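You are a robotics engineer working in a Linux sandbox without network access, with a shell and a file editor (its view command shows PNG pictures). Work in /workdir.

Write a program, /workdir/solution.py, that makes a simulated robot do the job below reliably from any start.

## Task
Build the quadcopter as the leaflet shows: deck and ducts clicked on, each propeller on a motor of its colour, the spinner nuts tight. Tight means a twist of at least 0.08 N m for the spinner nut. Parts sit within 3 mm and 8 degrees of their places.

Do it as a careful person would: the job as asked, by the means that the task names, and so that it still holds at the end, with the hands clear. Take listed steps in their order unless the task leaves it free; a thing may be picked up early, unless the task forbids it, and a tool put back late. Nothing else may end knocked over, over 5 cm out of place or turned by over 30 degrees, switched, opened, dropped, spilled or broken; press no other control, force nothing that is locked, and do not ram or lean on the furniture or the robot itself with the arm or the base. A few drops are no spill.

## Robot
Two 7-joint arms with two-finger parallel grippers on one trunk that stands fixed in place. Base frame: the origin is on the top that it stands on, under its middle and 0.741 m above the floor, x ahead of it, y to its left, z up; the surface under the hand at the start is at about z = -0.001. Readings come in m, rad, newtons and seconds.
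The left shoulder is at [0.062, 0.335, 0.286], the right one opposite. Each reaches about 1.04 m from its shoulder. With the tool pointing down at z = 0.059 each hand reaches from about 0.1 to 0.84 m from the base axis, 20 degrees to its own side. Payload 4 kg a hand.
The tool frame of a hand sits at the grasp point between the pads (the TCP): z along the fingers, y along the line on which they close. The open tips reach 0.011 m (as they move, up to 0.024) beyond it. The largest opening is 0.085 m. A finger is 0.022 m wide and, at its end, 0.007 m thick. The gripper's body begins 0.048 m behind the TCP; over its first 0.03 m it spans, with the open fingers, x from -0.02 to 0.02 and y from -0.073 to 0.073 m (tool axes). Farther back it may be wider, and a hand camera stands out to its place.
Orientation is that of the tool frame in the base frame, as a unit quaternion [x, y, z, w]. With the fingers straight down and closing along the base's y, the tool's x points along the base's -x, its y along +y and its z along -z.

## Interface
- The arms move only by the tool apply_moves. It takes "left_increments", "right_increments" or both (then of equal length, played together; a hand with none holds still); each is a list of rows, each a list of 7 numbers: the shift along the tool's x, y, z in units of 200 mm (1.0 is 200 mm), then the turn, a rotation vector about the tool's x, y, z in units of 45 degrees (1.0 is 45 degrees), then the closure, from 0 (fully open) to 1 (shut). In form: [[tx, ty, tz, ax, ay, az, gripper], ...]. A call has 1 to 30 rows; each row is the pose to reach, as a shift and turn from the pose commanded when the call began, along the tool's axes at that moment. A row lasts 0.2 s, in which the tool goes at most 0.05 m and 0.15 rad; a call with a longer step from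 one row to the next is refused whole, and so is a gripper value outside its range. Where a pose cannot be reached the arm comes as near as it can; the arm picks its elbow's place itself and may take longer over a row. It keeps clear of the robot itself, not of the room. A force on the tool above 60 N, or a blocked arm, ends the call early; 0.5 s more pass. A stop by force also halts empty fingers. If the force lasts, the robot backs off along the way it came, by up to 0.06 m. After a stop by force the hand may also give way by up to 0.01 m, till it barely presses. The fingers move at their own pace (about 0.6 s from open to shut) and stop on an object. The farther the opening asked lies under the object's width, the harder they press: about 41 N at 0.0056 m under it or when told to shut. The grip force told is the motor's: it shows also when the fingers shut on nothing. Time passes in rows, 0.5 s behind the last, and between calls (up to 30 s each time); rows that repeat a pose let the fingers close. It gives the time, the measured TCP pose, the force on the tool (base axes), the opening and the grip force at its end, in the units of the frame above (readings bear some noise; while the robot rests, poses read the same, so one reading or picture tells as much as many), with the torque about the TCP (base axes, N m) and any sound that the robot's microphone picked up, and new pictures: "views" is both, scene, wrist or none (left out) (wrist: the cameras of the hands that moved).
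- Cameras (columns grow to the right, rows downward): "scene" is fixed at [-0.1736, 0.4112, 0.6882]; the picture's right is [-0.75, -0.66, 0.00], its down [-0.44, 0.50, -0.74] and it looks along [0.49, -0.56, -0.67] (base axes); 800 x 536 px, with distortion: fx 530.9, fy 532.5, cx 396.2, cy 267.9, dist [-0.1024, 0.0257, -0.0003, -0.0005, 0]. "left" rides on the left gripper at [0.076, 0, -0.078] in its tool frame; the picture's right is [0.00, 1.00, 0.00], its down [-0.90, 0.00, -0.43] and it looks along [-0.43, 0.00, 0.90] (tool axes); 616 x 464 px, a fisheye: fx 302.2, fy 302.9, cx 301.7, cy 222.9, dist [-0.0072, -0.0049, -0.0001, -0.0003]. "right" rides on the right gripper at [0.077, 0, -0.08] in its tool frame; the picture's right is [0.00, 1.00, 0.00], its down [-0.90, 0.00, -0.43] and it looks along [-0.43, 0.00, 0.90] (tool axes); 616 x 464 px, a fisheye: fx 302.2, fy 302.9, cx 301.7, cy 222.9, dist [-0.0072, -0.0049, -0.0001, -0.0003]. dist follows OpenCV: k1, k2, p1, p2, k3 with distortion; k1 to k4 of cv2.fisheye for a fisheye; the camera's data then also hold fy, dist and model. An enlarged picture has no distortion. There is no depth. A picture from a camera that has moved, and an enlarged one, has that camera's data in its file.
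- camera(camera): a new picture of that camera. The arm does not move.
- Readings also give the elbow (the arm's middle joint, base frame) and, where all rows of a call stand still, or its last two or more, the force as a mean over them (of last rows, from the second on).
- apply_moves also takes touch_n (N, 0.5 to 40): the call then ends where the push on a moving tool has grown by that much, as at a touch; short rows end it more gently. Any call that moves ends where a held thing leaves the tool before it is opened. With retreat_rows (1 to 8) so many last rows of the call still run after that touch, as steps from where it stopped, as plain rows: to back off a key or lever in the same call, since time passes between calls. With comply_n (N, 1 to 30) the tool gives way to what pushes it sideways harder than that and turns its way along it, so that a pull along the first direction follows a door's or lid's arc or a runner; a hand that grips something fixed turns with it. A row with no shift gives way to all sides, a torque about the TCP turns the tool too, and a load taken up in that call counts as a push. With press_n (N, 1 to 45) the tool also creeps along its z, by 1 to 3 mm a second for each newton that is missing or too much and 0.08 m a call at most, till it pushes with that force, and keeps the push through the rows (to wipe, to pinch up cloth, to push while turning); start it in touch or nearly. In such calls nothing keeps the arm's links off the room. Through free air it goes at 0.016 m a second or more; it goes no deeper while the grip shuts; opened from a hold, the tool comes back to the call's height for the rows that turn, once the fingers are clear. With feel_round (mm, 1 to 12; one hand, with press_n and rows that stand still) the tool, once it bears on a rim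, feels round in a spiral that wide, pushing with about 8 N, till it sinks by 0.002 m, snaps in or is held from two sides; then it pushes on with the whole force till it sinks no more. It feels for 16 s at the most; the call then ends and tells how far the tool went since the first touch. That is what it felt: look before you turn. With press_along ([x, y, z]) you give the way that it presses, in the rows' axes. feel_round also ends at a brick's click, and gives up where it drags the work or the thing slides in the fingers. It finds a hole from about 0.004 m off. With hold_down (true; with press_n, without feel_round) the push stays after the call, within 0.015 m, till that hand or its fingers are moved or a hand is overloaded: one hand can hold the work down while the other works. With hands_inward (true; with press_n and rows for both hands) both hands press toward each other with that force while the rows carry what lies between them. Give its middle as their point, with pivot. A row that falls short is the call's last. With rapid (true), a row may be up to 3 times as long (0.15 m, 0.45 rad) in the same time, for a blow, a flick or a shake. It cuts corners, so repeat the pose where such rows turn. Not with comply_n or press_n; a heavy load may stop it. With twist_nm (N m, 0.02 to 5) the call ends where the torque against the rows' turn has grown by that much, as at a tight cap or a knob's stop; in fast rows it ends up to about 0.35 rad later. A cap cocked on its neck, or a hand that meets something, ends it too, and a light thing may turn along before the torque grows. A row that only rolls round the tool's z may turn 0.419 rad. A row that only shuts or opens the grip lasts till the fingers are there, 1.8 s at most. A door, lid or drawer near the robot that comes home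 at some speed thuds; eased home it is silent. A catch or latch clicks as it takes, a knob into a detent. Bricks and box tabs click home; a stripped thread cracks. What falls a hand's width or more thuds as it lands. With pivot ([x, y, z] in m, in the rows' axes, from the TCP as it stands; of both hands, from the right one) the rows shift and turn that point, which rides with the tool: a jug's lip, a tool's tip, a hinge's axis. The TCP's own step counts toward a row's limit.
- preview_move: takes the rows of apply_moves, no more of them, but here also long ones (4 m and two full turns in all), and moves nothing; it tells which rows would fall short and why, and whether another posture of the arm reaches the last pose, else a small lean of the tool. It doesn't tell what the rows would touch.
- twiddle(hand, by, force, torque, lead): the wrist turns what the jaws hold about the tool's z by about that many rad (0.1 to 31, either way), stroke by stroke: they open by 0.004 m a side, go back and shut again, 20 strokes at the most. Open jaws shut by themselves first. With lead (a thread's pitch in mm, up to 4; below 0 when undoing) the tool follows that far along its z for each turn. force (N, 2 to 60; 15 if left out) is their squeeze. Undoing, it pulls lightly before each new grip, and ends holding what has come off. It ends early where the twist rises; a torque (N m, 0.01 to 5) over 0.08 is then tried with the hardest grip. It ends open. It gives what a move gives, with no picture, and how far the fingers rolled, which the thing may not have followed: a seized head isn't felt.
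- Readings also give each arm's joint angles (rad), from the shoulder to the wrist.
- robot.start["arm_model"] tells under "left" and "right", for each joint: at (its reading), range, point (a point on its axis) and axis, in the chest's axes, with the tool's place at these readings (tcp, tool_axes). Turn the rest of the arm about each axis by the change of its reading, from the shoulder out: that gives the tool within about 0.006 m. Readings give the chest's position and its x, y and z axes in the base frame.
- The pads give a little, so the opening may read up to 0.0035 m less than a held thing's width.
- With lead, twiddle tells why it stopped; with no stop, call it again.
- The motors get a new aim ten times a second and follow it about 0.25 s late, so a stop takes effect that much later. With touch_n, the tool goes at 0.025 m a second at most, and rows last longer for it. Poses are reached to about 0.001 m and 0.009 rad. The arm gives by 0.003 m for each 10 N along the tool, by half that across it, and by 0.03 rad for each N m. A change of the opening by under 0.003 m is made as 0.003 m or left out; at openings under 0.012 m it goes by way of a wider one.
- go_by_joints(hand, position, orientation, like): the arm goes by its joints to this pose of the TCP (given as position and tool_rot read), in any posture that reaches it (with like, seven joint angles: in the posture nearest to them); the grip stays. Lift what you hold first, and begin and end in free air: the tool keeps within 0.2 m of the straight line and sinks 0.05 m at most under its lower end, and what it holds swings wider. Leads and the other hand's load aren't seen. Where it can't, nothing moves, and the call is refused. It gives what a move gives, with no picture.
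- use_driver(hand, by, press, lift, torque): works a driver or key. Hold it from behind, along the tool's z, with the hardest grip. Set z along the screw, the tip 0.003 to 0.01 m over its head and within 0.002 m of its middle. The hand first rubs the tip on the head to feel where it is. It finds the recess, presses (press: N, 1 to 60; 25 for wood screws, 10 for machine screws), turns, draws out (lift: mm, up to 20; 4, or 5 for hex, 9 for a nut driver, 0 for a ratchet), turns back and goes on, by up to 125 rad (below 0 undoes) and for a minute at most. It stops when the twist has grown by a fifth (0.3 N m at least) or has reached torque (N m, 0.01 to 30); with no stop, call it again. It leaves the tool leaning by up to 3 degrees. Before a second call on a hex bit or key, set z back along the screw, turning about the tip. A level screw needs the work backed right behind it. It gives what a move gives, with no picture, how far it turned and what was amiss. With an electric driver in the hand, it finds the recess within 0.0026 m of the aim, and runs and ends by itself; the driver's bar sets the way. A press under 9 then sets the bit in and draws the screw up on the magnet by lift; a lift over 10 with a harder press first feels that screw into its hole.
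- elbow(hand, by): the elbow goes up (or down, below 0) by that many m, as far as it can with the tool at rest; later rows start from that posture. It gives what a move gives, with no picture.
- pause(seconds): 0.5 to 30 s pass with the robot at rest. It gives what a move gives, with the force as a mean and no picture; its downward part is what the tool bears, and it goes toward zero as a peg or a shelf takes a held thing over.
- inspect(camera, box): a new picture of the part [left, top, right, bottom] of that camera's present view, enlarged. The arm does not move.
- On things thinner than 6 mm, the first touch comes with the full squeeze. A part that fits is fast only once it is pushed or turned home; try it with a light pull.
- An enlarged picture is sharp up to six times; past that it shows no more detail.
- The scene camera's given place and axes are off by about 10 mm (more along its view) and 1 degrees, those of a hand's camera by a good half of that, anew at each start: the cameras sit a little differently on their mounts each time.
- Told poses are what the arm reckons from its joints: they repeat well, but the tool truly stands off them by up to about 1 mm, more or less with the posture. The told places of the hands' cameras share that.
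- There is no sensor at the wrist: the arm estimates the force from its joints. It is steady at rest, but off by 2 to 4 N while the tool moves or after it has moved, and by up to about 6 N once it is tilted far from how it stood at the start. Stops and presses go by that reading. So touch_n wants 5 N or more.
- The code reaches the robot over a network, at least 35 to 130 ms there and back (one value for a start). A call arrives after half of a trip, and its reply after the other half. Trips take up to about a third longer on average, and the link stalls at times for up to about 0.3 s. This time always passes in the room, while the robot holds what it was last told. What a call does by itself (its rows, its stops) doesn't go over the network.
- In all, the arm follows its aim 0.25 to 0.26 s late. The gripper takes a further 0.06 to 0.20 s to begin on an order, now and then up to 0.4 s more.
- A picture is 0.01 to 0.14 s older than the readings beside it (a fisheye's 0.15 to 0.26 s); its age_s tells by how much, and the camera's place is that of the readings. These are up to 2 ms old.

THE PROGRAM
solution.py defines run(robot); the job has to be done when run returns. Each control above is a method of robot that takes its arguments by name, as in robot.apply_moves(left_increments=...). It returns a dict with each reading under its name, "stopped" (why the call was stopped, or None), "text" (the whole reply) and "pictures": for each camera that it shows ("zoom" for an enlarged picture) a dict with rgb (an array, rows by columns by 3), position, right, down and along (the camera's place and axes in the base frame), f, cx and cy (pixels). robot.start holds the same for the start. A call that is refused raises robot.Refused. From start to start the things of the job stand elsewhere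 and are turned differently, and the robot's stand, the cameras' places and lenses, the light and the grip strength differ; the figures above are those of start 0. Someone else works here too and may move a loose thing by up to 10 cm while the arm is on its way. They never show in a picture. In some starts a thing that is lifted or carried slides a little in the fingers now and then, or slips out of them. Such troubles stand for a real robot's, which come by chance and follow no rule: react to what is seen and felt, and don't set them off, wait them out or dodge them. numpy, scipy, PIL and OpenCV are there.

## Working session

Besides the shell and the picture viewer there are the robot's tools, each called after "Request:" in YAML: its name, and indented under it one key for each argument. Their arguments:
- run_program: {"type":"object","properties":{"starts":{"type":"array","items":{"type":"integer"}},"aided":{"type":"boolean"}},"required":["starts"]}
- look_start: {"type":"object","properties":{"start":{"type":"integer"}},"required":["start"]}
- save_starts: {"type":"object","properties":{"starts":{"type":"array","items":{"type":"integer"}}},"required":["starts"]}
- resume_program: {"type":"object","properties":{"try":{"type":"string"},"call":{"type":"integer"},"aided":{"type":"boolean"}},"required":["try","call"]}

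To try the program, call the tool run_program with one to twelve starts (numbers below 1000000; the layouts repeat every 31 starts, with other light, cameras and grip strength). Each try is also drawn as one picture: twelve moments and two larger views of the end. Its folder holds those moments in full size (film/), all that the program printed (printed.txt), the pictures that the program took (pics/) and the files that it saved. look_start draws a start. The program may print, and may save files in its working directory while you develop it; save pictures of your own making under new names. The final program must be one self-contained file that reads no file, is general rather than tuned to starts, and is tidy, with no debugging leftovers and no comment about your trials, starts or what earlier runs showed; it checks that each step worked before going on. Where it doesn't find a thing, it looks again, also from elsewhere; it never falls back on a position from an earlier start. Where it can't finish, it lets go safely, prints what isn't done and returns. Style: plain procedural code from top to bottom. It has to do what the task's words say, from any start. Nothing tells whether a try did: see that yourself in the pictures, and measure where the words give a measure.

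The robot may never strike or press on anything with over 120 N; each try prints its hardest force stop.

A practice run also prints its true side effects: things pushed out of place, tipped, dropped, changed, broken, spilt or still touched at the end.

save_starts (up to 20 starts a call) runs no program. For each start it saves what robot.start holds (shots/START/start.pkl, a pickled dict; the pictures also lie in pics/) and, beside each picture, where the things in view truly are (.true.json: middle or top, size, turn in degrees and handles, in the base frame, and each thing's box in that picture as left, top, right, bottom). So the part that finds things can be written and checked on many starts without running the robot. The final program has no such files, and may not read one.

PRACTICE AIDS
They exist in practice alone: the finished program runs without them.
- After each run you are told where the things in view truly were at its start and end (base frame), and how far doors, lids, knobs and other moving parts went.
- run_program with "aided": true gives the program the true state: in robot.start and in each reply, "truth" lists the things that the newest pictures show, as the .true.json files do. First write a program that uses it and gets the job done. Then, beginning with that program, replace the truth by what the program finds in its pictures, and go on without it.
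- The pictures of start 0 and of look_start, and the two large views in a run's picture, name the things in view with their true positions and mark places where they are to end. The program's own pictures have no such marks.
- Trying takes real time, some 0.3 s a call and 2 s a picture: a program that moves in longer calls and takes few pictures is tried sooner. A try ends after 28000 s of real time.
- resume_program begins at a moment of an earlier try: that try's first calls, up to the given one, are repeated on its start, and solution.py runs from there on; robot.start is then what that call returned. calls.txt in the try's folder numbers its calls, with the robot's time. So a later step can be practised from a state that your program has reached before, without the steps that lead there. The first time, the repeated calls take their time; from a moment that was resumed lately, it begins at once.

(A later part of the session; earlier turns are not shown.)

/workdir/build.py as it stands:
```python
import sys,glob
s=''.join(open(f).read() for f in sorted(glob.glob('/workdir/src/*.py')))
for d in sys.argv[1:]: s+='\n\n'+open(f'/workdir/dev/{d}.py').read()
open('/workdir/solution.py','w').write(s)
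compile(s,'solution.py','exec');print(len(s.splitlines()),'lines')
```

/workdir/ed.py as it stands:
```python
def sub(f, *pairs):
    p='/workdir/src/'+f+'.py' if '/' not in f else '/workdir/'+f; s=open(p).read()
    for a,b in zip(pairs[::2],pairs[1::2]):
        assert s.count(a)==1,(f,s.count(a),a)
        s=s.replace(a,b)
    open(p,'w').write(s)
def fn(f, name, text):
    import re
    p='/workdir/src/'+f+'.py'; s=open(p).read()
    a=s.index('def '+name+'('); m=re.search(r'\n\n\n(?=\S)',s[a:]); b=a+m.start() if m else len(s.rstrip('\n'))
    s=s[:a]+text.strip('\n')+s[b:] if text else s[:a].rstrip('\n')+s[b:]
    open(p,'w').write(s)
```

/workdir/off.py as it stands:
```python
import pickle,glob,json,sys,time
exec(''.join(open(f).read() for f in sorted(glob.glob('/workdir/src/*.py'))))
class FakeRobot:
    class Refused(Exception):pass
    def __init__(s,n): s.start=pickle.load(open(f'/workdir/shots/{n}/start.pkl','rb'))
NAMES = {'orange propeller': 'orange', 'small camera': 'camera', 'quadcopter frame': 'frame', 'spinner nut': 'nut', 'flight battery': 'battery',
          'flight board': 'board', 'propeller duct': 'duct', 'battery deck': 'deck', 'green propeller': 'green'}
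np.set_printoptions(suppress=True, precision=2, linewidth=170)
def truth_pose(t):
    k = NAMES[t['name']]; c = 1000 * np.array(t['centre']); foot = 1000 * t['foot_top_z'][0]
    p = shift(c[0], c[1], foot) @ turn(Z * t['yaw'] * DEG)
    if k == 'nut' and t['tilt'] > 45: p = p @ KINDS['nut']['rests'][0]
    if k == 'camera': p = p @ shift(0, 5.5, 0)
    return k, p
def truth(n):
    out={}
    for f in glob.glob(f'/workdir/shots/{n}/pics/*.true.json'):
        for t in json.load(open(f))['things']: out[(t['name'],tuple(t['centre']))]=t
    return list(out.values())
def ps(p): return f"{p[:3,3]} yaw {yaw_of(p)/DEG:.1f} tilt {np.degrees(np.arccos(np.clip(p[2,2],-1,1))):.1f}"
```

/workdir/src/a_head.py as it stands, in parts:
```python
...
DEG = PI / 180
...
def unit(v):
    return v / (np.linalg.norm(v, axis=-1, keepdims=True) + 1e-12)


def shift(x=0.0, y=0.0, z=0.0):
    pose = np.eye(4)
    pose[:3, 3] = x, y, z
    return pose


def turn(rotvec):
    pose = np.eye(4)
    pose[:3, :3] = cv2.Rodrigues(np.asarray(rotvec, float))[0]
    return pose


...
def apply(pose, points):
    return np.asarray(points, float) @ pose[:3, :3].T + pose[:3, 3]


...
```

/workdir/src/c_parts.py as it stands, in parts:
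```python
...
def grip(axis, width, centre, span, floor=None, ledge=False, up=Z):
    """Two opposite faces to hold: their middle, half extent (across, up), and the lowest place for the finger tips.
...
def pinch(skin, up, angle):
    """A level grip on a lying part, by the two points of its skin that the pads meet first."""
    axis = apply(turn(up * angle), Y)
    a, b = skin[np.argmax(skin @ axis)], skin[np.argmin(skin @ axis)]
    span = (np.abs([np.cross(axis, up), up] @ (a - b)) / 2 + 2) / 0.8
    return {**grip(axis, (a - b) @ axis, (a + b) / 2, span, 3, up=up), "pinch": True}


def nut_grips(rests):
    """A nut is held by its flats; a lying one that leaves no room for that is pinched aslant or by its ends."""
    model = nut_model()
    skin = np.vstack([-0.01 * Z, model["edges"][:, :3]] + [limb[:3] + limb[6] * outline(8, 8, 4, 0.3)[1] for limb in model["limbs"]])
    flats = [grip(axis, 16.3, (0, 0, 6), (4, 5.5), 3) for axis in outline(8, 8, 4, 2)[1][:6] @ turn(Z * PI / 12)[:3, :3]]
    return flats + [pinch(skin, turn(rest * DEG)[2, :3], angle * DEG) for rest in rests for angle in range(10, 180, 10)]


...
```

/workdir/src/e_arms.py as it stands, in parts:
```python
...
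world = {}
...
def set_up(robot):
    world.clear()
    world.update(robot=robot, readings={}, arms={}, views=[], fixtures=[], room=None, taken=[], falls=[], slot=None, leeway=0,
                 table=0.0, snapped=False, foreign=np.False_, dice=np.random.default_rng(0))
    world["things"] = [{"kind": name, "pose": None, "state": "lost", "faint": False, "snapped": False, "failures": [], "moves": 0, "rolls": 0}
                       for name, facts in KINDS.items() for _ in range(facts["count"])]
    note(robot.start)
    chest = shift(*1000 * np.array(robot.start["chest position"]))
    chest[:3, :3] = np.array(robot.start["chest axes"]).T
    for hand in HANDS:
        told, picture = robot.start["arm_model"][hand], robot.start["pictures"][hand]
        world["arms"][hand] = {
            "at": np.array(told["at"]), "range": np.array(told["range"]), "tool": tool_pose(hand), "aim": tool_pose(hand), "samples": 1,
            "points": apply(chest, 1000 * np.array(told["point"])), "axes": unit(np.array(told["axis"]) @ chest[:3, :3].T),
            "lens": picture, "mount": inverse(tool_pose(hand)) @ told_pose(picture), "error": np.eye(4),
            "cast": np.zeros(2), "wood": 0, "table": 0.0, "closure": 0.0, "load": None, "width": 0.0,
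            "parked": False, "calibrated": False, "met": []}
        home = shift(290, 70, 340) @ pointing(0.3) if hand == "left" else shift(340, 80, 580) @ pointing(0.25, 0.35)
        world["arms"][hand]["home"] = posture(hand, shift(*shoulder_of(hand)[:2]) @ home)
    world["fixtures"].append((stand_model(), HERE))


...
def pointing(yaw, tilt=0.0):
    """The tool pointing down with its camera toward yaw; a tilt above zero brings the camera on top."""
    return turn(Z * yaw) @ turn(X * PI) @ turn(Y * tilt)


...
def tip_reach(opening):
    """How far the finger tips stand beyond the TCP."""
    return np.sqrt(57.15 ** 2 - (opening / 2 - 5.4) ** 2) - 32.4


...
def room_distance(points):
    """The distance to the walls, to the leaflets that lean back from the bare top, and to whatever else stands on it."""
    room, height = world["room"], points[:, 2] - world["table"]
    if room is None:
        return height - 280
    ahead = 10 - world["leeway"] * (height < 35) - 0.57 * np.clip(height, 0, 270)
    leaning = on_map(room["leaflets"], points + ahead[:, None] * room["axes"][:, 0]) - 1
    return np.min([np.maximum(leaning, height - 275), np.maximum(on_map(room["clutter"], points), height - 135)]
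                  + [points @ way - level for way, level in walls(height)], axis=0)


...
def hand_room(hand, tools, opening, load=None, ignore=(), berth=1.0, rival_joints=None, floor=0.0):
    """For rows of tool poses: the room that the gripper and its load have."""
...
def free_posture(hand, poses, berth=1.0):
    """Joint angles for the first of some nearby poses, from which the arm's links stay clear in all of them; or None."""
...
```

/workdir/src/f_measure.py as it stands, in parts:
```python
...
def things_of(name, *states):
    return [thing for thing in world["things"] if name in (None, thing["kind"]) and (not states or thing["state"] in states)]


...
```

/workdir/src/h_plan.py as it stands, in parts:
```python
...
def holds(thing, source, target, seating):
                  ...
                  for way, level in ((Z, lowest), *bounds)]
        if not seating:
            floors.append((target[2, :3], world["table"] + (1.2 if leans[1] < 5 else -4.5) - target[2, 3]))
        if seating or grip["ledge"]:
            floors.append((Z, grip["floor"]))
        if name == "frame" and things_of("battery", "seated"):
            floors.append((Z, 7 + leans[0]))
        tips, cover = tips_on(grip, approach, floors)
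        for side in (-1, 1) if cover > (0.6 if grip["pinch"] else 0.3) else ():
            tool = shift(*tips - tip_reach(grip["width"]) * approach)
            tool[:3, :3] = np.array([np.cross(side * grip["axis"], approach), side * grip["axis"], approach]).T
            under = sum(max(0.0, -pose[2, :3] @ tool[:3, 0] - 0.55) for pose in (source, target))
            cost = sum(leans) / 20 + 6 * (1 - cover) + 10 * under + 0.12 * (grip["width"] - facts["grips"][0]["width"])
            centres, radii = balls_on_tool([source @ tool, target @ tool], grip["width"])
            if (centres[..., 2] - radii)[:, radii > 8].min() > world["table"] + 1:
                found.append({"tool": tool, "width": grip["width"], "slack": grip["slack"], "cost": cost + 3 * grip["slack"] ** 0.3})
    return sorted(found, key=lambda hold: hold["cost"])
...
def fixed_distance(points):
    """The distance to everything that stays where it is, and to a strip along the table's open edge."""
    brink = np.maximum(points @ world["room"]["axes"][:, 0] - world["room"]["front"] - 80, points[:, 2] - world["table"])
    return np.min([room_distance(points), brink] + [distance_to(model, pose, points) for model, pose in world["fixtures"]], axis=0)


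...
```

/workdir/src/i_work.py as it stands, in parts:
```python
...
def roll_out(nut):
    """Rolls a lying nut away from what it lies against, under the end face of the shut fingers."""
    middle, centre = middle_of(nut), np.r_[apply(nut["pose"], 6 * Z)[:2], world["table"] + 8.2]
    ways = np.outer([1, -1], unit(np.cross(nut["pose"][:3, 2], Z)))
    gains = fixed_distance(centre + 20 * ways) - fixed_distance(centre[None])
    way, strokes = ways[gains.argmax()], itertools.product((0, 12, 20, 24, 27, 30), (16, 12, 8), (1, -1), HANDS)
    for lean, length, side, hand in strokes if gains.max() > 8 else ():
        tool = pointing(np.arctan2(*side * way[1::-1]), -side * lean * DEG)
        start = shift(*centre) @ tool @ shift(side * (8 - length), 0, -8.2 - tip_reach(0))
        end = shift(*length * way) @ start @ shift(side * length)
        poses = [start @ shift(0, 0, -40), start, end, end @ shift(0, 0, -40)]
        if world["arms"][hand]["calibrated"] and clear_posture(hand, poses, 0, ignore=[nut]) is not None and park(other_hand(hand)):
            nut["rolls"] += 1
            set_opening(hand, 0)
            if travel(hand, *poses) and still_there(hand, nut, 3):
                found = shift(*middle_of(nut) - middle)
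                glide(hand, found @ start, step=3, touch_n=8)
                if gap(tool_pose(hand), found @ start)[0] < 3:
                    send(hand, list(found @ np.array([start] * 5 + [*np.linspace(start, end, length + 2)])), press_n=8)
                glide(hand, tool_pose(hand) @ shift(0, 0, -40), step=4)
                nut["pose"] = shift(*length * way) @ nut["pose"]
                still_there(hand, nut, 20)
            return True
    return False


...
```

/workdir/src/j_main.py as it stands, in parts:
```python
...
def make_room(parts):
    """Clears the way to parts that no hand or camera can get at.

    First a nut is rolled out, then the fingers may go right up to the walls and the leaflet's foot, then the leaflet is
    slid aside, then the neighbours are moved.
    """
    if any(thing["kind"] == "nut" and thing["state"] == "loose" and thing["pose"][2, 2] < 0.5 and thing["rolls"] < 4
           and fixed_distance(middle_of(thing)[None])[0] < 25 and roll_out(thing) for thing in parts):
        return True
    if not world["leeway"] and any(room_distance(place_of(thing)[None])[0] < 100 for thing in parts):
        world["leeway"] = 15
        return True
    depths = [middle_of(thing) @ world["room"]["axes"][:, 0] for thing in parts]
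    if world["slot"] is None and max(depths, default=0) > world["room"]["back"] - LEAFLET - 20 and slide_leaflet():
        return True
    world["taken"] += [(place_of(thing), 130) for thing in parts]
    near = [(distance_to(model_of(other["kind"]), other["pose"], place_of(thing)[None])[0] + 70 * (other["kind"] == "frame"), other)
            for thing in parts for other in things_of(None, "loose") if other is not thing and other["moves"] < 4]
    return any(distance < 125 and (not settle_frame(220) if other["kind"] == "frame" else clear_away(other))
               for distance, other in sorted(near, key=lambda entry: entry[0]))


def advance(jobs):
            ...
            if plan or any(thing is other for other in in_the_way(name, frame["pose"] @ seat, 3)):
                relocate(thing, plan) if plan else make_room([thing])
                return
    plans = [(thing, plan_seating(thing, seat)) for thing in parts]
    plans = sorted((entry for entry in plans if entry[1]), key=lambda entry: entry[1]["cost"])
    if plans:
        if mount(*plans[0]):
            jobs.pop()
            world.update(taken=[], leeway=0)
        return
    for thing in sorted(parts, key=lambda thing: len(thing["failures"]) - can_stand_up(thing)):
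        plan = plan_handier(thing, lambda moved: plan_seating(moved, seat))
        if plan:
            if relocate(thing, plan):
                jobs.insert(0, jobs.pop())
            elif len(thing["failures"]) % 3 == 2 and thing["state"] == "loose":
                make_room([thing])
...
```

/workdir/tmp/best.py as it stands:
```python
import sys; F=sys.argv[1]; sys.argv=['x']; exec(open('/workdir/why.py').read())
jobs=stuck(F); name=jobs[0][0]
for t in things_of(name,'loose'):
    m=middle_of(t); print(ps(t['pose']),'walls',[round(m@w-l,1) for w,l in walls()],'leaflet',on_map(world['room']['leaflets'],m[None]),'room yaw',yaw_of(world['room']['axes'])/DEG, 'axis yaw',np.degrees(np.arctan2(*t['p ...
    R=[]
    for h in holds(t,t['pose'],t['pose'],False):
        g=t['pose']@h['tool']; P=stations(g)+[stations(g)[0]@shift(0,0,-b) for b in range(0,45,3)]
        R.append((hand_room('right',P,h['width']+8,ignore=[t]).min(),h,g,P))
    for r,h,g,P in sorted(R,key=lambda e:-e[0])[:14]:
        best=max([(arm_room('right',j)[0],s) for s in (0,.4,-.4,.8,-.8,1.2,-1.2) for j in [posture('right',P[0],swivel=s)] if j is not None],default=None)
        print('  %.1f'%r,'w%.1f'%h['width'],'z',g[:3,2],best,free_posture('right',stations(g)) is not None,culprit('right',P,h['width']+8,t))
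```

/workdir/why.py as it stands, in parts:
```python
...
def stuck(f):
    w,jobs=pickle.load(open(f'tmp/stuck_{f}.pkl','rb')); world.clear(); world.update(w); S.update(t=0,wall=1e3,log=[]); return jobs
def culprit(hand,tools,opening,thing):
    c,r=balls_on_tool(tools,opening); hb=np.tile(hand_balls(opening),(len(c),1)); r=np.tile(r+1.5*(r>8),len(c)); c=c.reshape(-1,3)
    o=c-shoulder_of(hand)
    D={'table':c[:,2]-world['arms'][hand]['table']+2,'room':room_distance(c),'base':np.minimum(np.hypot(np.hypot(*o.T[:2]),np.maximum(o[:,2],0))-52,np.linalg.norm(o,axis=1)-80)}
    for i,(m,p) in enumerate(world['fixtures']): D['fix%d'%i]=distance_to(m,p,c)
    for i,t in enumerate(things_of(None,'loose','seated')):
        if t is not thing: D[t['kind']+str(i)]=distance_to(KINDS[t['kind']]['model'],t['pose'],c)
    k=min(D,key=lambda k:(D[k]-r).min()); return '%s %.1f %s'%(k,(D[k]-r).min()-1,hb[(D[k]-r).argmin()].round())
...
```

```bash
cd /workdir && python3 tmp/best.py 11_nut | head -8; python3 tmp/best.py 28_nut | head -8; cat > tmp/roll.py <<'E'
import sys; F=sys.argv[1]; sys.argv=['x']; exec(open('/workdir/why.py').read())
jobs=stuck(F); nut=things_of('nut','loose')[0]
centre=np.r_[apply(nut["pose"], 6 * Z)[:2], world["table"] + 8.2]
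ways = np.outer([1, -1], unit(np.cross(nut["pose"][:3, 2], Z)))
gains = fixed_distance(centre + 20 * ways) - fixed_distance(centre[None]); way=ways[gains.argmax()]; print(gains,way)
for lean,length,side in itertools.product((12,20,24,27,30,36,42),(12,8,5),(1,-1)):
    tool = pointing(np.arctan2(*side * way[1::-1]), -side * lean * DEG)
    start = shift(*centre) @ tool @ shift(side * (8 - length), 0, -8.2 - tip_reach(0))
    end = shift(*length * way) @ start @ shift(side * length)
    poses = [start @ shift(0, 0, -40), start, end, end @ shift(0, 0, -40)]
    r=hand_room('right',poses,0,ignore=[nut])
    if r.min()>-28: print(lean,length,side,r,free_posture('right',poses) is not None,culprit('right',poses,0,nut))
E
python3 tmp/roll.py 11_nut;  python3 tmp/roll.py 28_nut
```

```text
[ 523.33 -680.2     4.07] yaw -1.4 tilt 90.0 walls [np.float64(21.9), np.float64(135.3)] leaflet [152.39] room yaw -5.75 axis yaw -0.9618867577129645
  0.2 w23.5 z [-0.18 -0.29 -0.94] (np.float64(-15.917249609330767), -0.8) False room 0.2 [-41.   0. -93.  20.]
  -2.1 w23.3 z [-0.12 -0.32 -0.94] (np.float64(-6.844199230286691), -0.4) False room -2.1 [-41.   0. -93.  20.]
  -4.2 w22.6 z [-0.06 -0.34 -0.94] (np.float64(7.202584805226337), -0.4) True room -4.2 [ 81.   0. -98.  22.]
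  -4.5 w21.4 z [-0.01 -0.34 -0.94] (np.float64(24.17853284895618), -0.4) True room -4.5 [-41.   0. -93.  20.]
  -6.4 w21.4 z [-0.01 -0.64 -0.77] (np.float64(14.138188772475146), 0.4) True room -6.4 [ -41.    0. -112.   20.]
  -15.4 w23.3 z [-0.18 -0.47 -0.87] (np.float64(-28.213358017971835), 0.4) False room -15.4 [ 81.   0. -98.  22.]
  -15.6 w23.5 z [ 0.08 -0.15 -0.98] (np.float64(2.7488460149149887), 1.2) True room -15.6 [-10. -60. -70.   8.]
[ 635.93 -369.66    6.19] yaw 136.5 tilt 90.0 walls [np.float64(19.7), np.float64(156.3)] leaflet [157.78] room yaw 10.25 axis yaw 139.2240280041544
  -1.0 w23.5 z [-0.06 -0.34 -0.94] (np.float64(2.9237148958108463), 0) True room -1.0 [-41.   0. -93.  20.]
  -4.1 w23.1 z [-0.   -0.34 -0.94] (np.float64(18.29517091965431), 0) True room -4.1 [-41.   0. -93.  20.]
  -6.7 w22.3 z [ 0.05 -0.34 -0.94] (np.float64(35.09205227297278), 0) True room -6.7 [-41.   0. -93.  20.]
  -8.3 w16.3 z [ 0.26 -0.22 -0.94] (np.float64(31.40712122331928), 1.2) True room -8.3 [-10. -59. -69.   8.]
  -16.6 w23.3 z [-0.06 -0.16 -0.98] (np.float64(-6.455271004873055), 1.2) False room -16.6 [-41.   0. -93.  20.]
  -20.3 w22.6 z [-0.09 -0.15 -0.98] (np.float64(-10.661056163949524), 1.2) False room -20.3 [-10.  60. -70.   8.]
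  -20.6 w16.3 z [ 0.13 -0.11 -0.98] (np.float64(-9.709454270446656), 1.2) False room -20.6 [-10. -59. -69.   8.]
[-19.93  19.93] [ 0.02  1.   -0.  ]
12 12 1 [-10.54 -18.83   4.83  10.06] True room -18.8 [-41.   0. -93.  20.]
12 8 1 [ -6.64 -14.93   0.84   9.13] True room -14.9 [-41.   0. -93.  20.]
12 5 1 [ -3.72 -12.    -2.15   6.14] True room -12.0 [-41.   0. -93.  20.]
20 12 1 [  7.17  -0.31 -10.54  -4.2 ] True room -10.5 [ 81.   0. -98.  22.]
20 8 1 [ 4.2   3.44 -7.23 -3.82] True room -7.2 [ 81.   0. -98.  22.]
20 5 1 [ 2.05  4.46 -4.64 -3.07] True room -4.6 [ 81.   0. -98.  22.]
24 12 1 [ -1.94   1.61 -19.28  -9.28] True room -19.3 [  57.   30. -155.   22.]
24 12 -1 [-11.2  -27.41  -4.53  11.68] True room -27.4 [ 81.   0. -98.  22.]
24 8 1 [ -4.61  -1.93 -15.72  -9.31] True room -15.7 [  57.   30. -155.   22.]
24 8 -1 [ -7.56 -23.77  -8.52   7.69] True room -23.8 [ 81.   0. -98.  22.]
24 5 1 [ -6.45  -4.56 -13.06  -9.26] True room -13.1 [  57.   30. -155.   22.]
24 5 -1 [ -4.83 -21.04 -11.51   4.7 ] True room -21.0 [ 81.   0. -98.  22.]
27 12 1 [ -8.37  -6.41 -25.5  -11.74] True room -25.5 [  57.   30. -155.   22.]
27 12 -1 [ -1.26 -19.35   3.26   6.49] True room -19.4 [ 81.   0. -98.  22.]
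27 8 1 [-10.57  -9.88 -23.21 -12.99] True room -23.2 [  57.   30. -155.   22.]
27 8 -1 [  2.3  -15.8   -0.72   9.13] True room -15.8 [ 81.   0. -98.  22.]
27 5 1 [-11.77 -12.48 -20.45 -13.33] True room -20.5 [  57.   30. -155.   22.]
27 5 -1 [  4.96 -13.14  -3.71  10.81] True room -13.1 [ 81.   0. -98.  22.]
30 12 1 [-13.89 -14.14 -25.5  -14.18] True room -25.5 [  57.   30. -155.   22.]
30 12 -1 [  8.69 -11.24   4.71  -0.17] True room -11.2 [ 81.   0. -98.  22.]
30 8 1 [-15.39 -17.52 -25.5  -14.61] True room -25.5 [  57.   30. -155.   22.]
30 8 -1 [12.14 -7.79  6.97  2.86] True room -7.8 [ 81.   0. -98.  22.]
30 5 1 [-16.16 -20.14 -25.5  -16.29] True room -25.5 [  57.   30. -155.   22.]
30 5 -1 [10.64 -5.2   4.1   4.2 ] True room -5.2 [ 81.   0. -98.  22.]
36 12 1 [-22.64 -25.5  -25.5  -22.96] True room -25.5 [  57.   30. -155.   22.]
36 12 -1 [  1.91   5.02  -6.39 -12.47] True room -12.5 [-41.   0. -93.  20.]
36 8 1 [-22.38 -25.5  -25.5  -22.9 ] True room -25.5 [  57.   30. -155.   22.]
36 8 -1 [-0.86  7.48 -4.06 -9.9 ] True room -9.9 [-41.   0. -93.  20.]
36 5 1 [-21.58 -25.5  -25.5  -22.85] True room -25.5 [  57.   30. -155.   22.]
36 5 -1 [-2.74  5.15 -2.14 -7.6 ] True room -7.6 [-41.   0. -93.  20.]
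42 12 1 [-25.5 -25.5 -25.5 -25.5] True room -25.5 [ 81.   0. -98.  22.]
42 12 -1 [-10.25  -4.72 -18.4  -21.82] True room -21.8 [-41.   0. -93.  20.]
42 8 1 [-25.5 -25.5 -25.5 -25.5] True room -25.5 [  57.   30. -155.   22.]
42 8 -1 [-12.04  -7.62 -17.14 -21.46] True room -21.5 [-41.   0. -93.  20.]
42 5 1 [-25.5 -25.5 -25.5 -25.5] True room -25.5 [  57.   30. -155.   22.]
42 5 -1 [-13.16  -9.72 -15.87 -19.26] True room -19.3 [-41.   0. -93.  20.]
[ 12.58 -12.58] [ 0.65  0.76 -0.  ]
20 12 1 [-17.75 -26.35 -11.71  -7.42] False room -26.4 [-10.  56. -62.   8.]
20 8 1 [-15.38 -23.99 -14.23  -5.62] False room -24.0 [-10.  56. -62.   8.]
20 5 1 [-13.61 -22.22 -16.12  -7.51] False room -22.2 [-10.  56. -62.   8.]
20 5 -1 [-17.79 -26.4  -20.3  -11.69] False room -26.4 [ 81.   0. -98.  22.]
24 12 1 [-12.04 -22.27  -7.83 -17.55] False room -22.3 [-10.  56. -62.   8.]
24 12 -1 [-13.59 -23.82  -9.38 -15.15] False room -23.8 [ 81.   0. -98.  22.]
24 8 1 [ -9.74 -19.97 -10.34 -14.44] False room -20.0 [-10.  56. -62.   8.]
24 8 -1 [-11.29 -21.52 -11.89 -12.04] False room -21.5 [ 81.   0. -98.  22.]
24 5 1 [ -8.01 -18.25 -12.23 -12.11] False room -18.2 [-10.  56. -62.   8.]
24 5 -1 [ -9.56 -19.8  -13.78  -9.7 ] False room -19.8 [ 81.   0. -98.  22.]
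27 12 1 [-10.14 -19.26 -13.66 -27.78] False room -27.8 [   0.    0. -275.   41.]
27 12 -1 [-10.14 -19.26 -13.66 -27.78] False room -27.8 [   0.    0. -275.   41.]
27 8 1 [-12.91 -17.01 -10.55 -24.67] False room -24.7 [   0.    0. -275.   41.]
27 8 -1 [-12.91 -17.01 -10.55 -24.67] False room -24.7 [   0.    0. -275.   41.]
27 5 1 [-14.99 -15.33  -9.39 -22.34] False room -22.3 [   0.    0. -275.   41.]
27 5 -1 [-14.99 -15.33  -9.39 -22.34] False room -22.3 [   0.    0. -275.   41.]
```

```bash
cd /workdir && python3 - <<'E'
import glob,re
for f in sorted(glob.glob('runs/02[5-9]*/log.txt')+glob.glob('runs/03*/log.txt')):
    if '025_start14' in f or '025_start20' in f or '035' in f: continue
    L=open(f).read().split('\n')
    for i,l in enumerate(L):
        m=re.match(r'\s*> relocate <nut loose (.*?)> <plan (\w+) w([\d.]+) .*hold (.*) target',l)
        if m and float(m[3])>16.4:
            j=next(k for k in range(i,len(L)) if '< relocate' in L[k] or k==len(L)-1)
            t='\n'.join(L[i:j+1])
            op=re.findall(r'open (0\.0[0-2]\d*) (\d\d\.\d)',t)
            why=[w for w in ('take_hold False','lift False','travel False','left the tool','sight_load False','set_down False') if w in t]
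            print(f[5:-8],m[3][:4],re.sub(' +',' ',m[4]),'|',L[j].strip()[11:16],op[:1],why)
E
```

```text
025_start2 18.7 [-19.44 -0.9 6.14] yaw 2.6 tilt 80.3 | False [] ['left the tool']
025_start6 23.2 [-19.74 -7.15 9.5 ] yaw -70.0 tilt 90.0 | True  [('0.0209', '37.5')] []
025_start8 18.7 [-19.44 0.9 6.14] yaw -2.6 tilt 80.3 | True  [('0.0163', '39.3')] []
025_start9 23.2 [-19.24 -2.98 7.78] yaw 101.5 tilt 85.0 | True  [('0.0236', '46.7')] []
026_start32 23.2 [-17.29 8.42 17.92] yaw -149.3 tilt 122.8 | False [] []
026_start32 21.1 [-19.34 1.73 12.49] yaw -5.0 tilt 98.6 | True  [('0.0198', '38.1')] []
026_start32 23.2 [-17.29 8.42 17.92] yaw -149.3 tilt 122.8 | False [] []
026_start34 18.7 [-19.93 -1.87 2.53] yaw 5.4 tilt 70.7 | True  [('0.0163', '39.1')] []
026_start35 23.2 [-19.74 6.91 11.35] yaw 69.4 tilt 95.1 | True  [('0.023', '45.5')] []
026_start35 18.7 [-20.21 -0. 9.5 ] yaw -0.0 tilt 90.0 | True  [('0.0163', '38.3')] ['sight_load False']
026_start37 23.2 [-19.74 -7.15 9.5 ] yaw -70.0 tilt 90.0 | True  [('0.0208', '43.5')] []
026_start39 18.7 [-19.44 0.9 6.14] yaw -2.6 tilt 80.3 | True  [('0.0164', '44.3')] []
026_start40 21.1 [-19.34 1.73 6.51] yaw -5.0 tilt 81.4 | True  [('0.0195', '36.9')] []
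026_start41 23.2 [-19.24 3.44 9.5 ] yaw 80.0 tilt 90.0 | False [] ['travel False', 'left the tool', 'set_down False']
026_start42 18.7 [-19.93 1.87 2.53] yaw -5.4 tilt 70.7 | True  [('0.0161', '35.0')] []
026_start42 23.2 [-19.74 7.15 9.5 ] yaw 70.0 tilt 90.0 | True  [('0.0207', '39.2')] []
031_start36 23.2 [-19.24 2.43 11.93] yaw 76.0 tilt 97.1 | False [] ['travel False', 'left the tool', 'set_down False']
031_start38 23.2 [-19.24 2.98 7.78] yaw 78.5 tilt 85.0 | True  [('0.0236', '45.4')] []
031_start43 23.2 [-19.24 2.43 11.93] yaw 76.0 tilt 97.1 | True  [('0.0196', '39.8')] ['sight_load False']
031_start43 23.2 [-19.94 11.01 9.5 ] yaw 60.0 tilt 90.0 | True  [('0.0207', '39.8')] []
031_start46 18.7 [-20.21 0. 9.5 ] yaw 0.0 tilt 90.0 | True  [('0.0164', '48.1')] []
031_start46 18.7 [-20.21 0. 9.5 ] yaw 0.0 tilt 90.0 | True  [('0.0164', '48.3')] ['sight_load False']
031_start47 18.7 [-19.93 1.87 2.53] yaw -5.4 tilt 70.7 | True  [('0.0165', '44.5')] []
031_start48 23.2 [-19.74 -5.06 4.44] yaw -62.8 tilt 76.0 | False [('0.0196', '44.1')] ['set_down False']
031_start48 18.7 [-19.93 -1.87 2.53] yaw 5.4 tilt 70.7 | True  [('0.0155', '42.8')] []
031_start49 23.2 [-19.24 2.43 11.93] yaw 76.0 tilt 97.1 | False [('0.0196', '40.9')] ['set_down False']
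031_start51 23.2 [-19.94 -8.84 14.6 ] yaw -56.3 tilt 104.5 | False [] ['left the tool']
031_start73 18.7 [-19.93 1.87 2.53] yaw -5.4 tilt 70.7 | True  [('0.0164', '36.4')] []
031_start73 23.2 [-19.94 9.86 6.86] yaw 59.1 tilt 82.6 | False [] []
031_start73 23.2 [-19.74 6.91 7.65] yaw 69.4 tilt 84.9 | False [] []
031_start73 23.2 [-19.74 7.15 9.5 ] yaw 70.0 tilt 90.0 | True  [('0.0208', '37.0')] []
031_start95 18.7 [-19.44 -0.9 6.14] yaw 2.6 tilt 80.3 | True  [('0.0164', '41.9')] []
032_start31 23.2 [-20.01 0. 9.5 ] yaw -90.0 tilt 90.0 | False [] ['set_down False']
032_start32 23.2 [-17.29 8.42 17.92] yaw -149.3 tilt 122.8 | False [] []
032_start32 21.1 [-19.34 1.73 12.49] yaw -5.0 tilt 98.6 | False [] ['set_down False']
032_start39 18.7 [-19.44 0.9 6.14] yaw -2.6 tilt 80.3 | False [] ['set_down False']
032_start46 18.7 [-20.21 0. 9.5 ] yaw 0.0 tilt 90.0 | True  [('0.0155', '47.8')] ['sight_load False']
033_start32 23.2 [-21.61 -2.7 8.78] yaw 90.0 tilt 90.0 | True  [('0.0228', '44.6')] []
033_start32 23.2 [-17.29 8.42 17.92] yaw -149.3 tilt 122.8 | True  [('0.0163', '44.9')] []
033_start35 18.7 [-19.44 -0.9 6.14] yaw 2.6 tilt 80.3 | True  [('0.0163', '45.8')] []
033_start36 21.1 [-19.34 1.73 12.49] yaw -5.0 tilt 98.6 | True  [('0.0196', '43.9')] []
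033_start39 18.7 [-19.44 0.9 6.14] yaw -2.6 tilt 80.3 | True  [('0.0164', '49.7')] []
033_start41 18.7 [-20.64 -2.04 1.89] yaw 2.6 tilt 80.3 | True  [('0.0156', '43.7')] []
033_start50 23.2 [-20.01 0. 9.5 ] yaw -90.0 tilt 90.0 | False [] ['take_hold False']
033_start50 18.7 [-21.81 1.55 3.7 ] yaw 0.0 tilt 90.0 | False [('0.0156', '42.6')] ['set_down False']
036_start21 23.2 [-19.94 9.47 6.96] yaw 59.1 tilt 82.6 | False [] ['lift False', 'left the tool']
036_start21 23.2 [-19.74 15.15 9.5 ] yaw 70.0 tilt 90.0 | False [] ['take_hold False']
036_start21 23.2 [-19.74 15.55 9.5 ] yaw 70.0 tilt 90.0 | False [] ['take_hold False']
036_start21 23.2 [-19.94 13.72 5.82] yaw 59.1 tilt 82.6 | False [] ['take_hold False', 'left the tool']
036_start21 23.2 [-19.94 11.96 2.6 ] yaw 56.3 tilt 75.5 | False [] ['take_hold False']
036_start22 23.2 [-20.01 -0. 9.5 ] yaw 90.0 tilt 90.0 | True  [('0.0235', '41.5')] []
036_start23 18.7 [-19.44 -0.9 6.14] yaw 2.6 tilt 80.3 | True  [('0.0164', '44.7')] ['sight_load False']
036_start26 18.7 [-19.44 0.9 12.86] yaw -2.6 tilt 99.7 | True  [('0.0164', '45.0')] []
036_start27 23.2 [-19.24 -3.32 8.61] yaw -79.7 tilt 87.4 | True  [('0.0227', '40.0')] []
036_start28 18.7 [-19.93 -2.8 19.95] yaw 5.4 tilt 109.3 | True  [('0.0141', '31.8')] []
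036_start29 23.2 [-19.94 -6.77 11.31] yaw 120.9 tilt 97.4 | False [] ['take_hold False']
036_start29 23.2 [-19.94 6.07 13. ] yaw 56.3 tilt 104.5 | False [] ['take_hold False']
036_start29 23.2 [-19.1 8.98 11.9 ] yaw 49.0 tilt 99.6 | True  [('0.0232', '36.8')] []
036_start30 21.1 [-19.34 1.73 12.49] yaw -5.0 tilt 98.6 | True  [('0.0195', '38.8')] []
036_start67 18.7 [-15.11 -3.03 20.82] yaw 171.5 tilt 146.8 | False [('0.0165', '41.8')] ['travel False', 'set_down False']
```

```bash
cd /workdir && python3 - <<'E'
exec(open('ed.py').read())
sub('c_parts','/ 2 + 2) / 0.8','/ 2 + 1) / 0.8',
'''    return flats + [pinch(skin, turn(rest * DEG)[2, :3], angle * DEG) for rest in rests for angle in range(10, 180, 10)]''',
'''    skewed = [grip(np.cos(a) * Y + np.sin(a) * Z, 16.3 + 9.3 * abs(a), (0, 0, 9.5), (8, 1.5), 3, up=X) for a in np.r_[-30, -15, 15, 30] * DEG]
    return flats + skewed + [pinch(skin, turn(rest * DEG)[2, :3], angle * DEG) for rest in rests for angle in range(40, 141, 10)]''',
'is pinched aslant or by its ends','is taken askew or pinched by its ends')
sub('h_plan','cover > (0.6 if grip["pinch"] else 0.3)','cover > (0.9 if grip["pinch"] and not world["leeway"] else 0.3)')
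sub('e_arms','leeway=0,','leeway=False,','10 - world["leeway"] * (height < 35)','10 - 15 * world["leeway"] * (height < 35)',
'room["axes"][:, 0]) - 1\n','room["axes"][:, 0]) * (1.25 if world["leeway"] else 1) - 1\n')
sub('j_main','world["leeway"] = 15','world["leeway"] = True','leeway=0)','leeway=False)')
sub('i_work','(0, 12, 20, 24, 27, 30)','(0, 10, 18, 21, 24, 27, 30)')
E
export OMP_NUM_THREADS=1 OPENBLAS_NUM_THREADS=1; grep "start\(3\|11\|21\|28\|30\|20\)$" worlds.txt | xargs -P2 -n1 timeout 400 python3 dry.py 2>&1 | cut -c1-250
```

```text
4_start3   ok  cpu 41 robot 1508 wall 3 r:fram.r r:deck.l s:SLIDE lee:16 lee:16 nut moves 5
_start11   ok  cpu 55 robot 1682 wall 2 r:fram.l r:boar.r r:deck.r s:SLIDE lee:23 lee:16 nut moves 8
_start20   ok  cpu 49 robot 1584 wall 2 r:deck.l s:ROLL nut moves 6
_start21   ok  cpu 50 robot 1563 wall 3 r:fram.l r:deck.r s:ROLL nut moves 7
_start28   ok  cpu 40 robot 1447 wall 2 lee:19 lee:16 nut moves 6
_start30   ok  cpu 50 robot 1544 wall 2 r:fram.l r:deck.l nut moves 7
```

```bash
cd /workdir && rm -rf src_bak12 && cp -r src src_bak12 && python3 build.py dbg
```

```text
2508 lines
```

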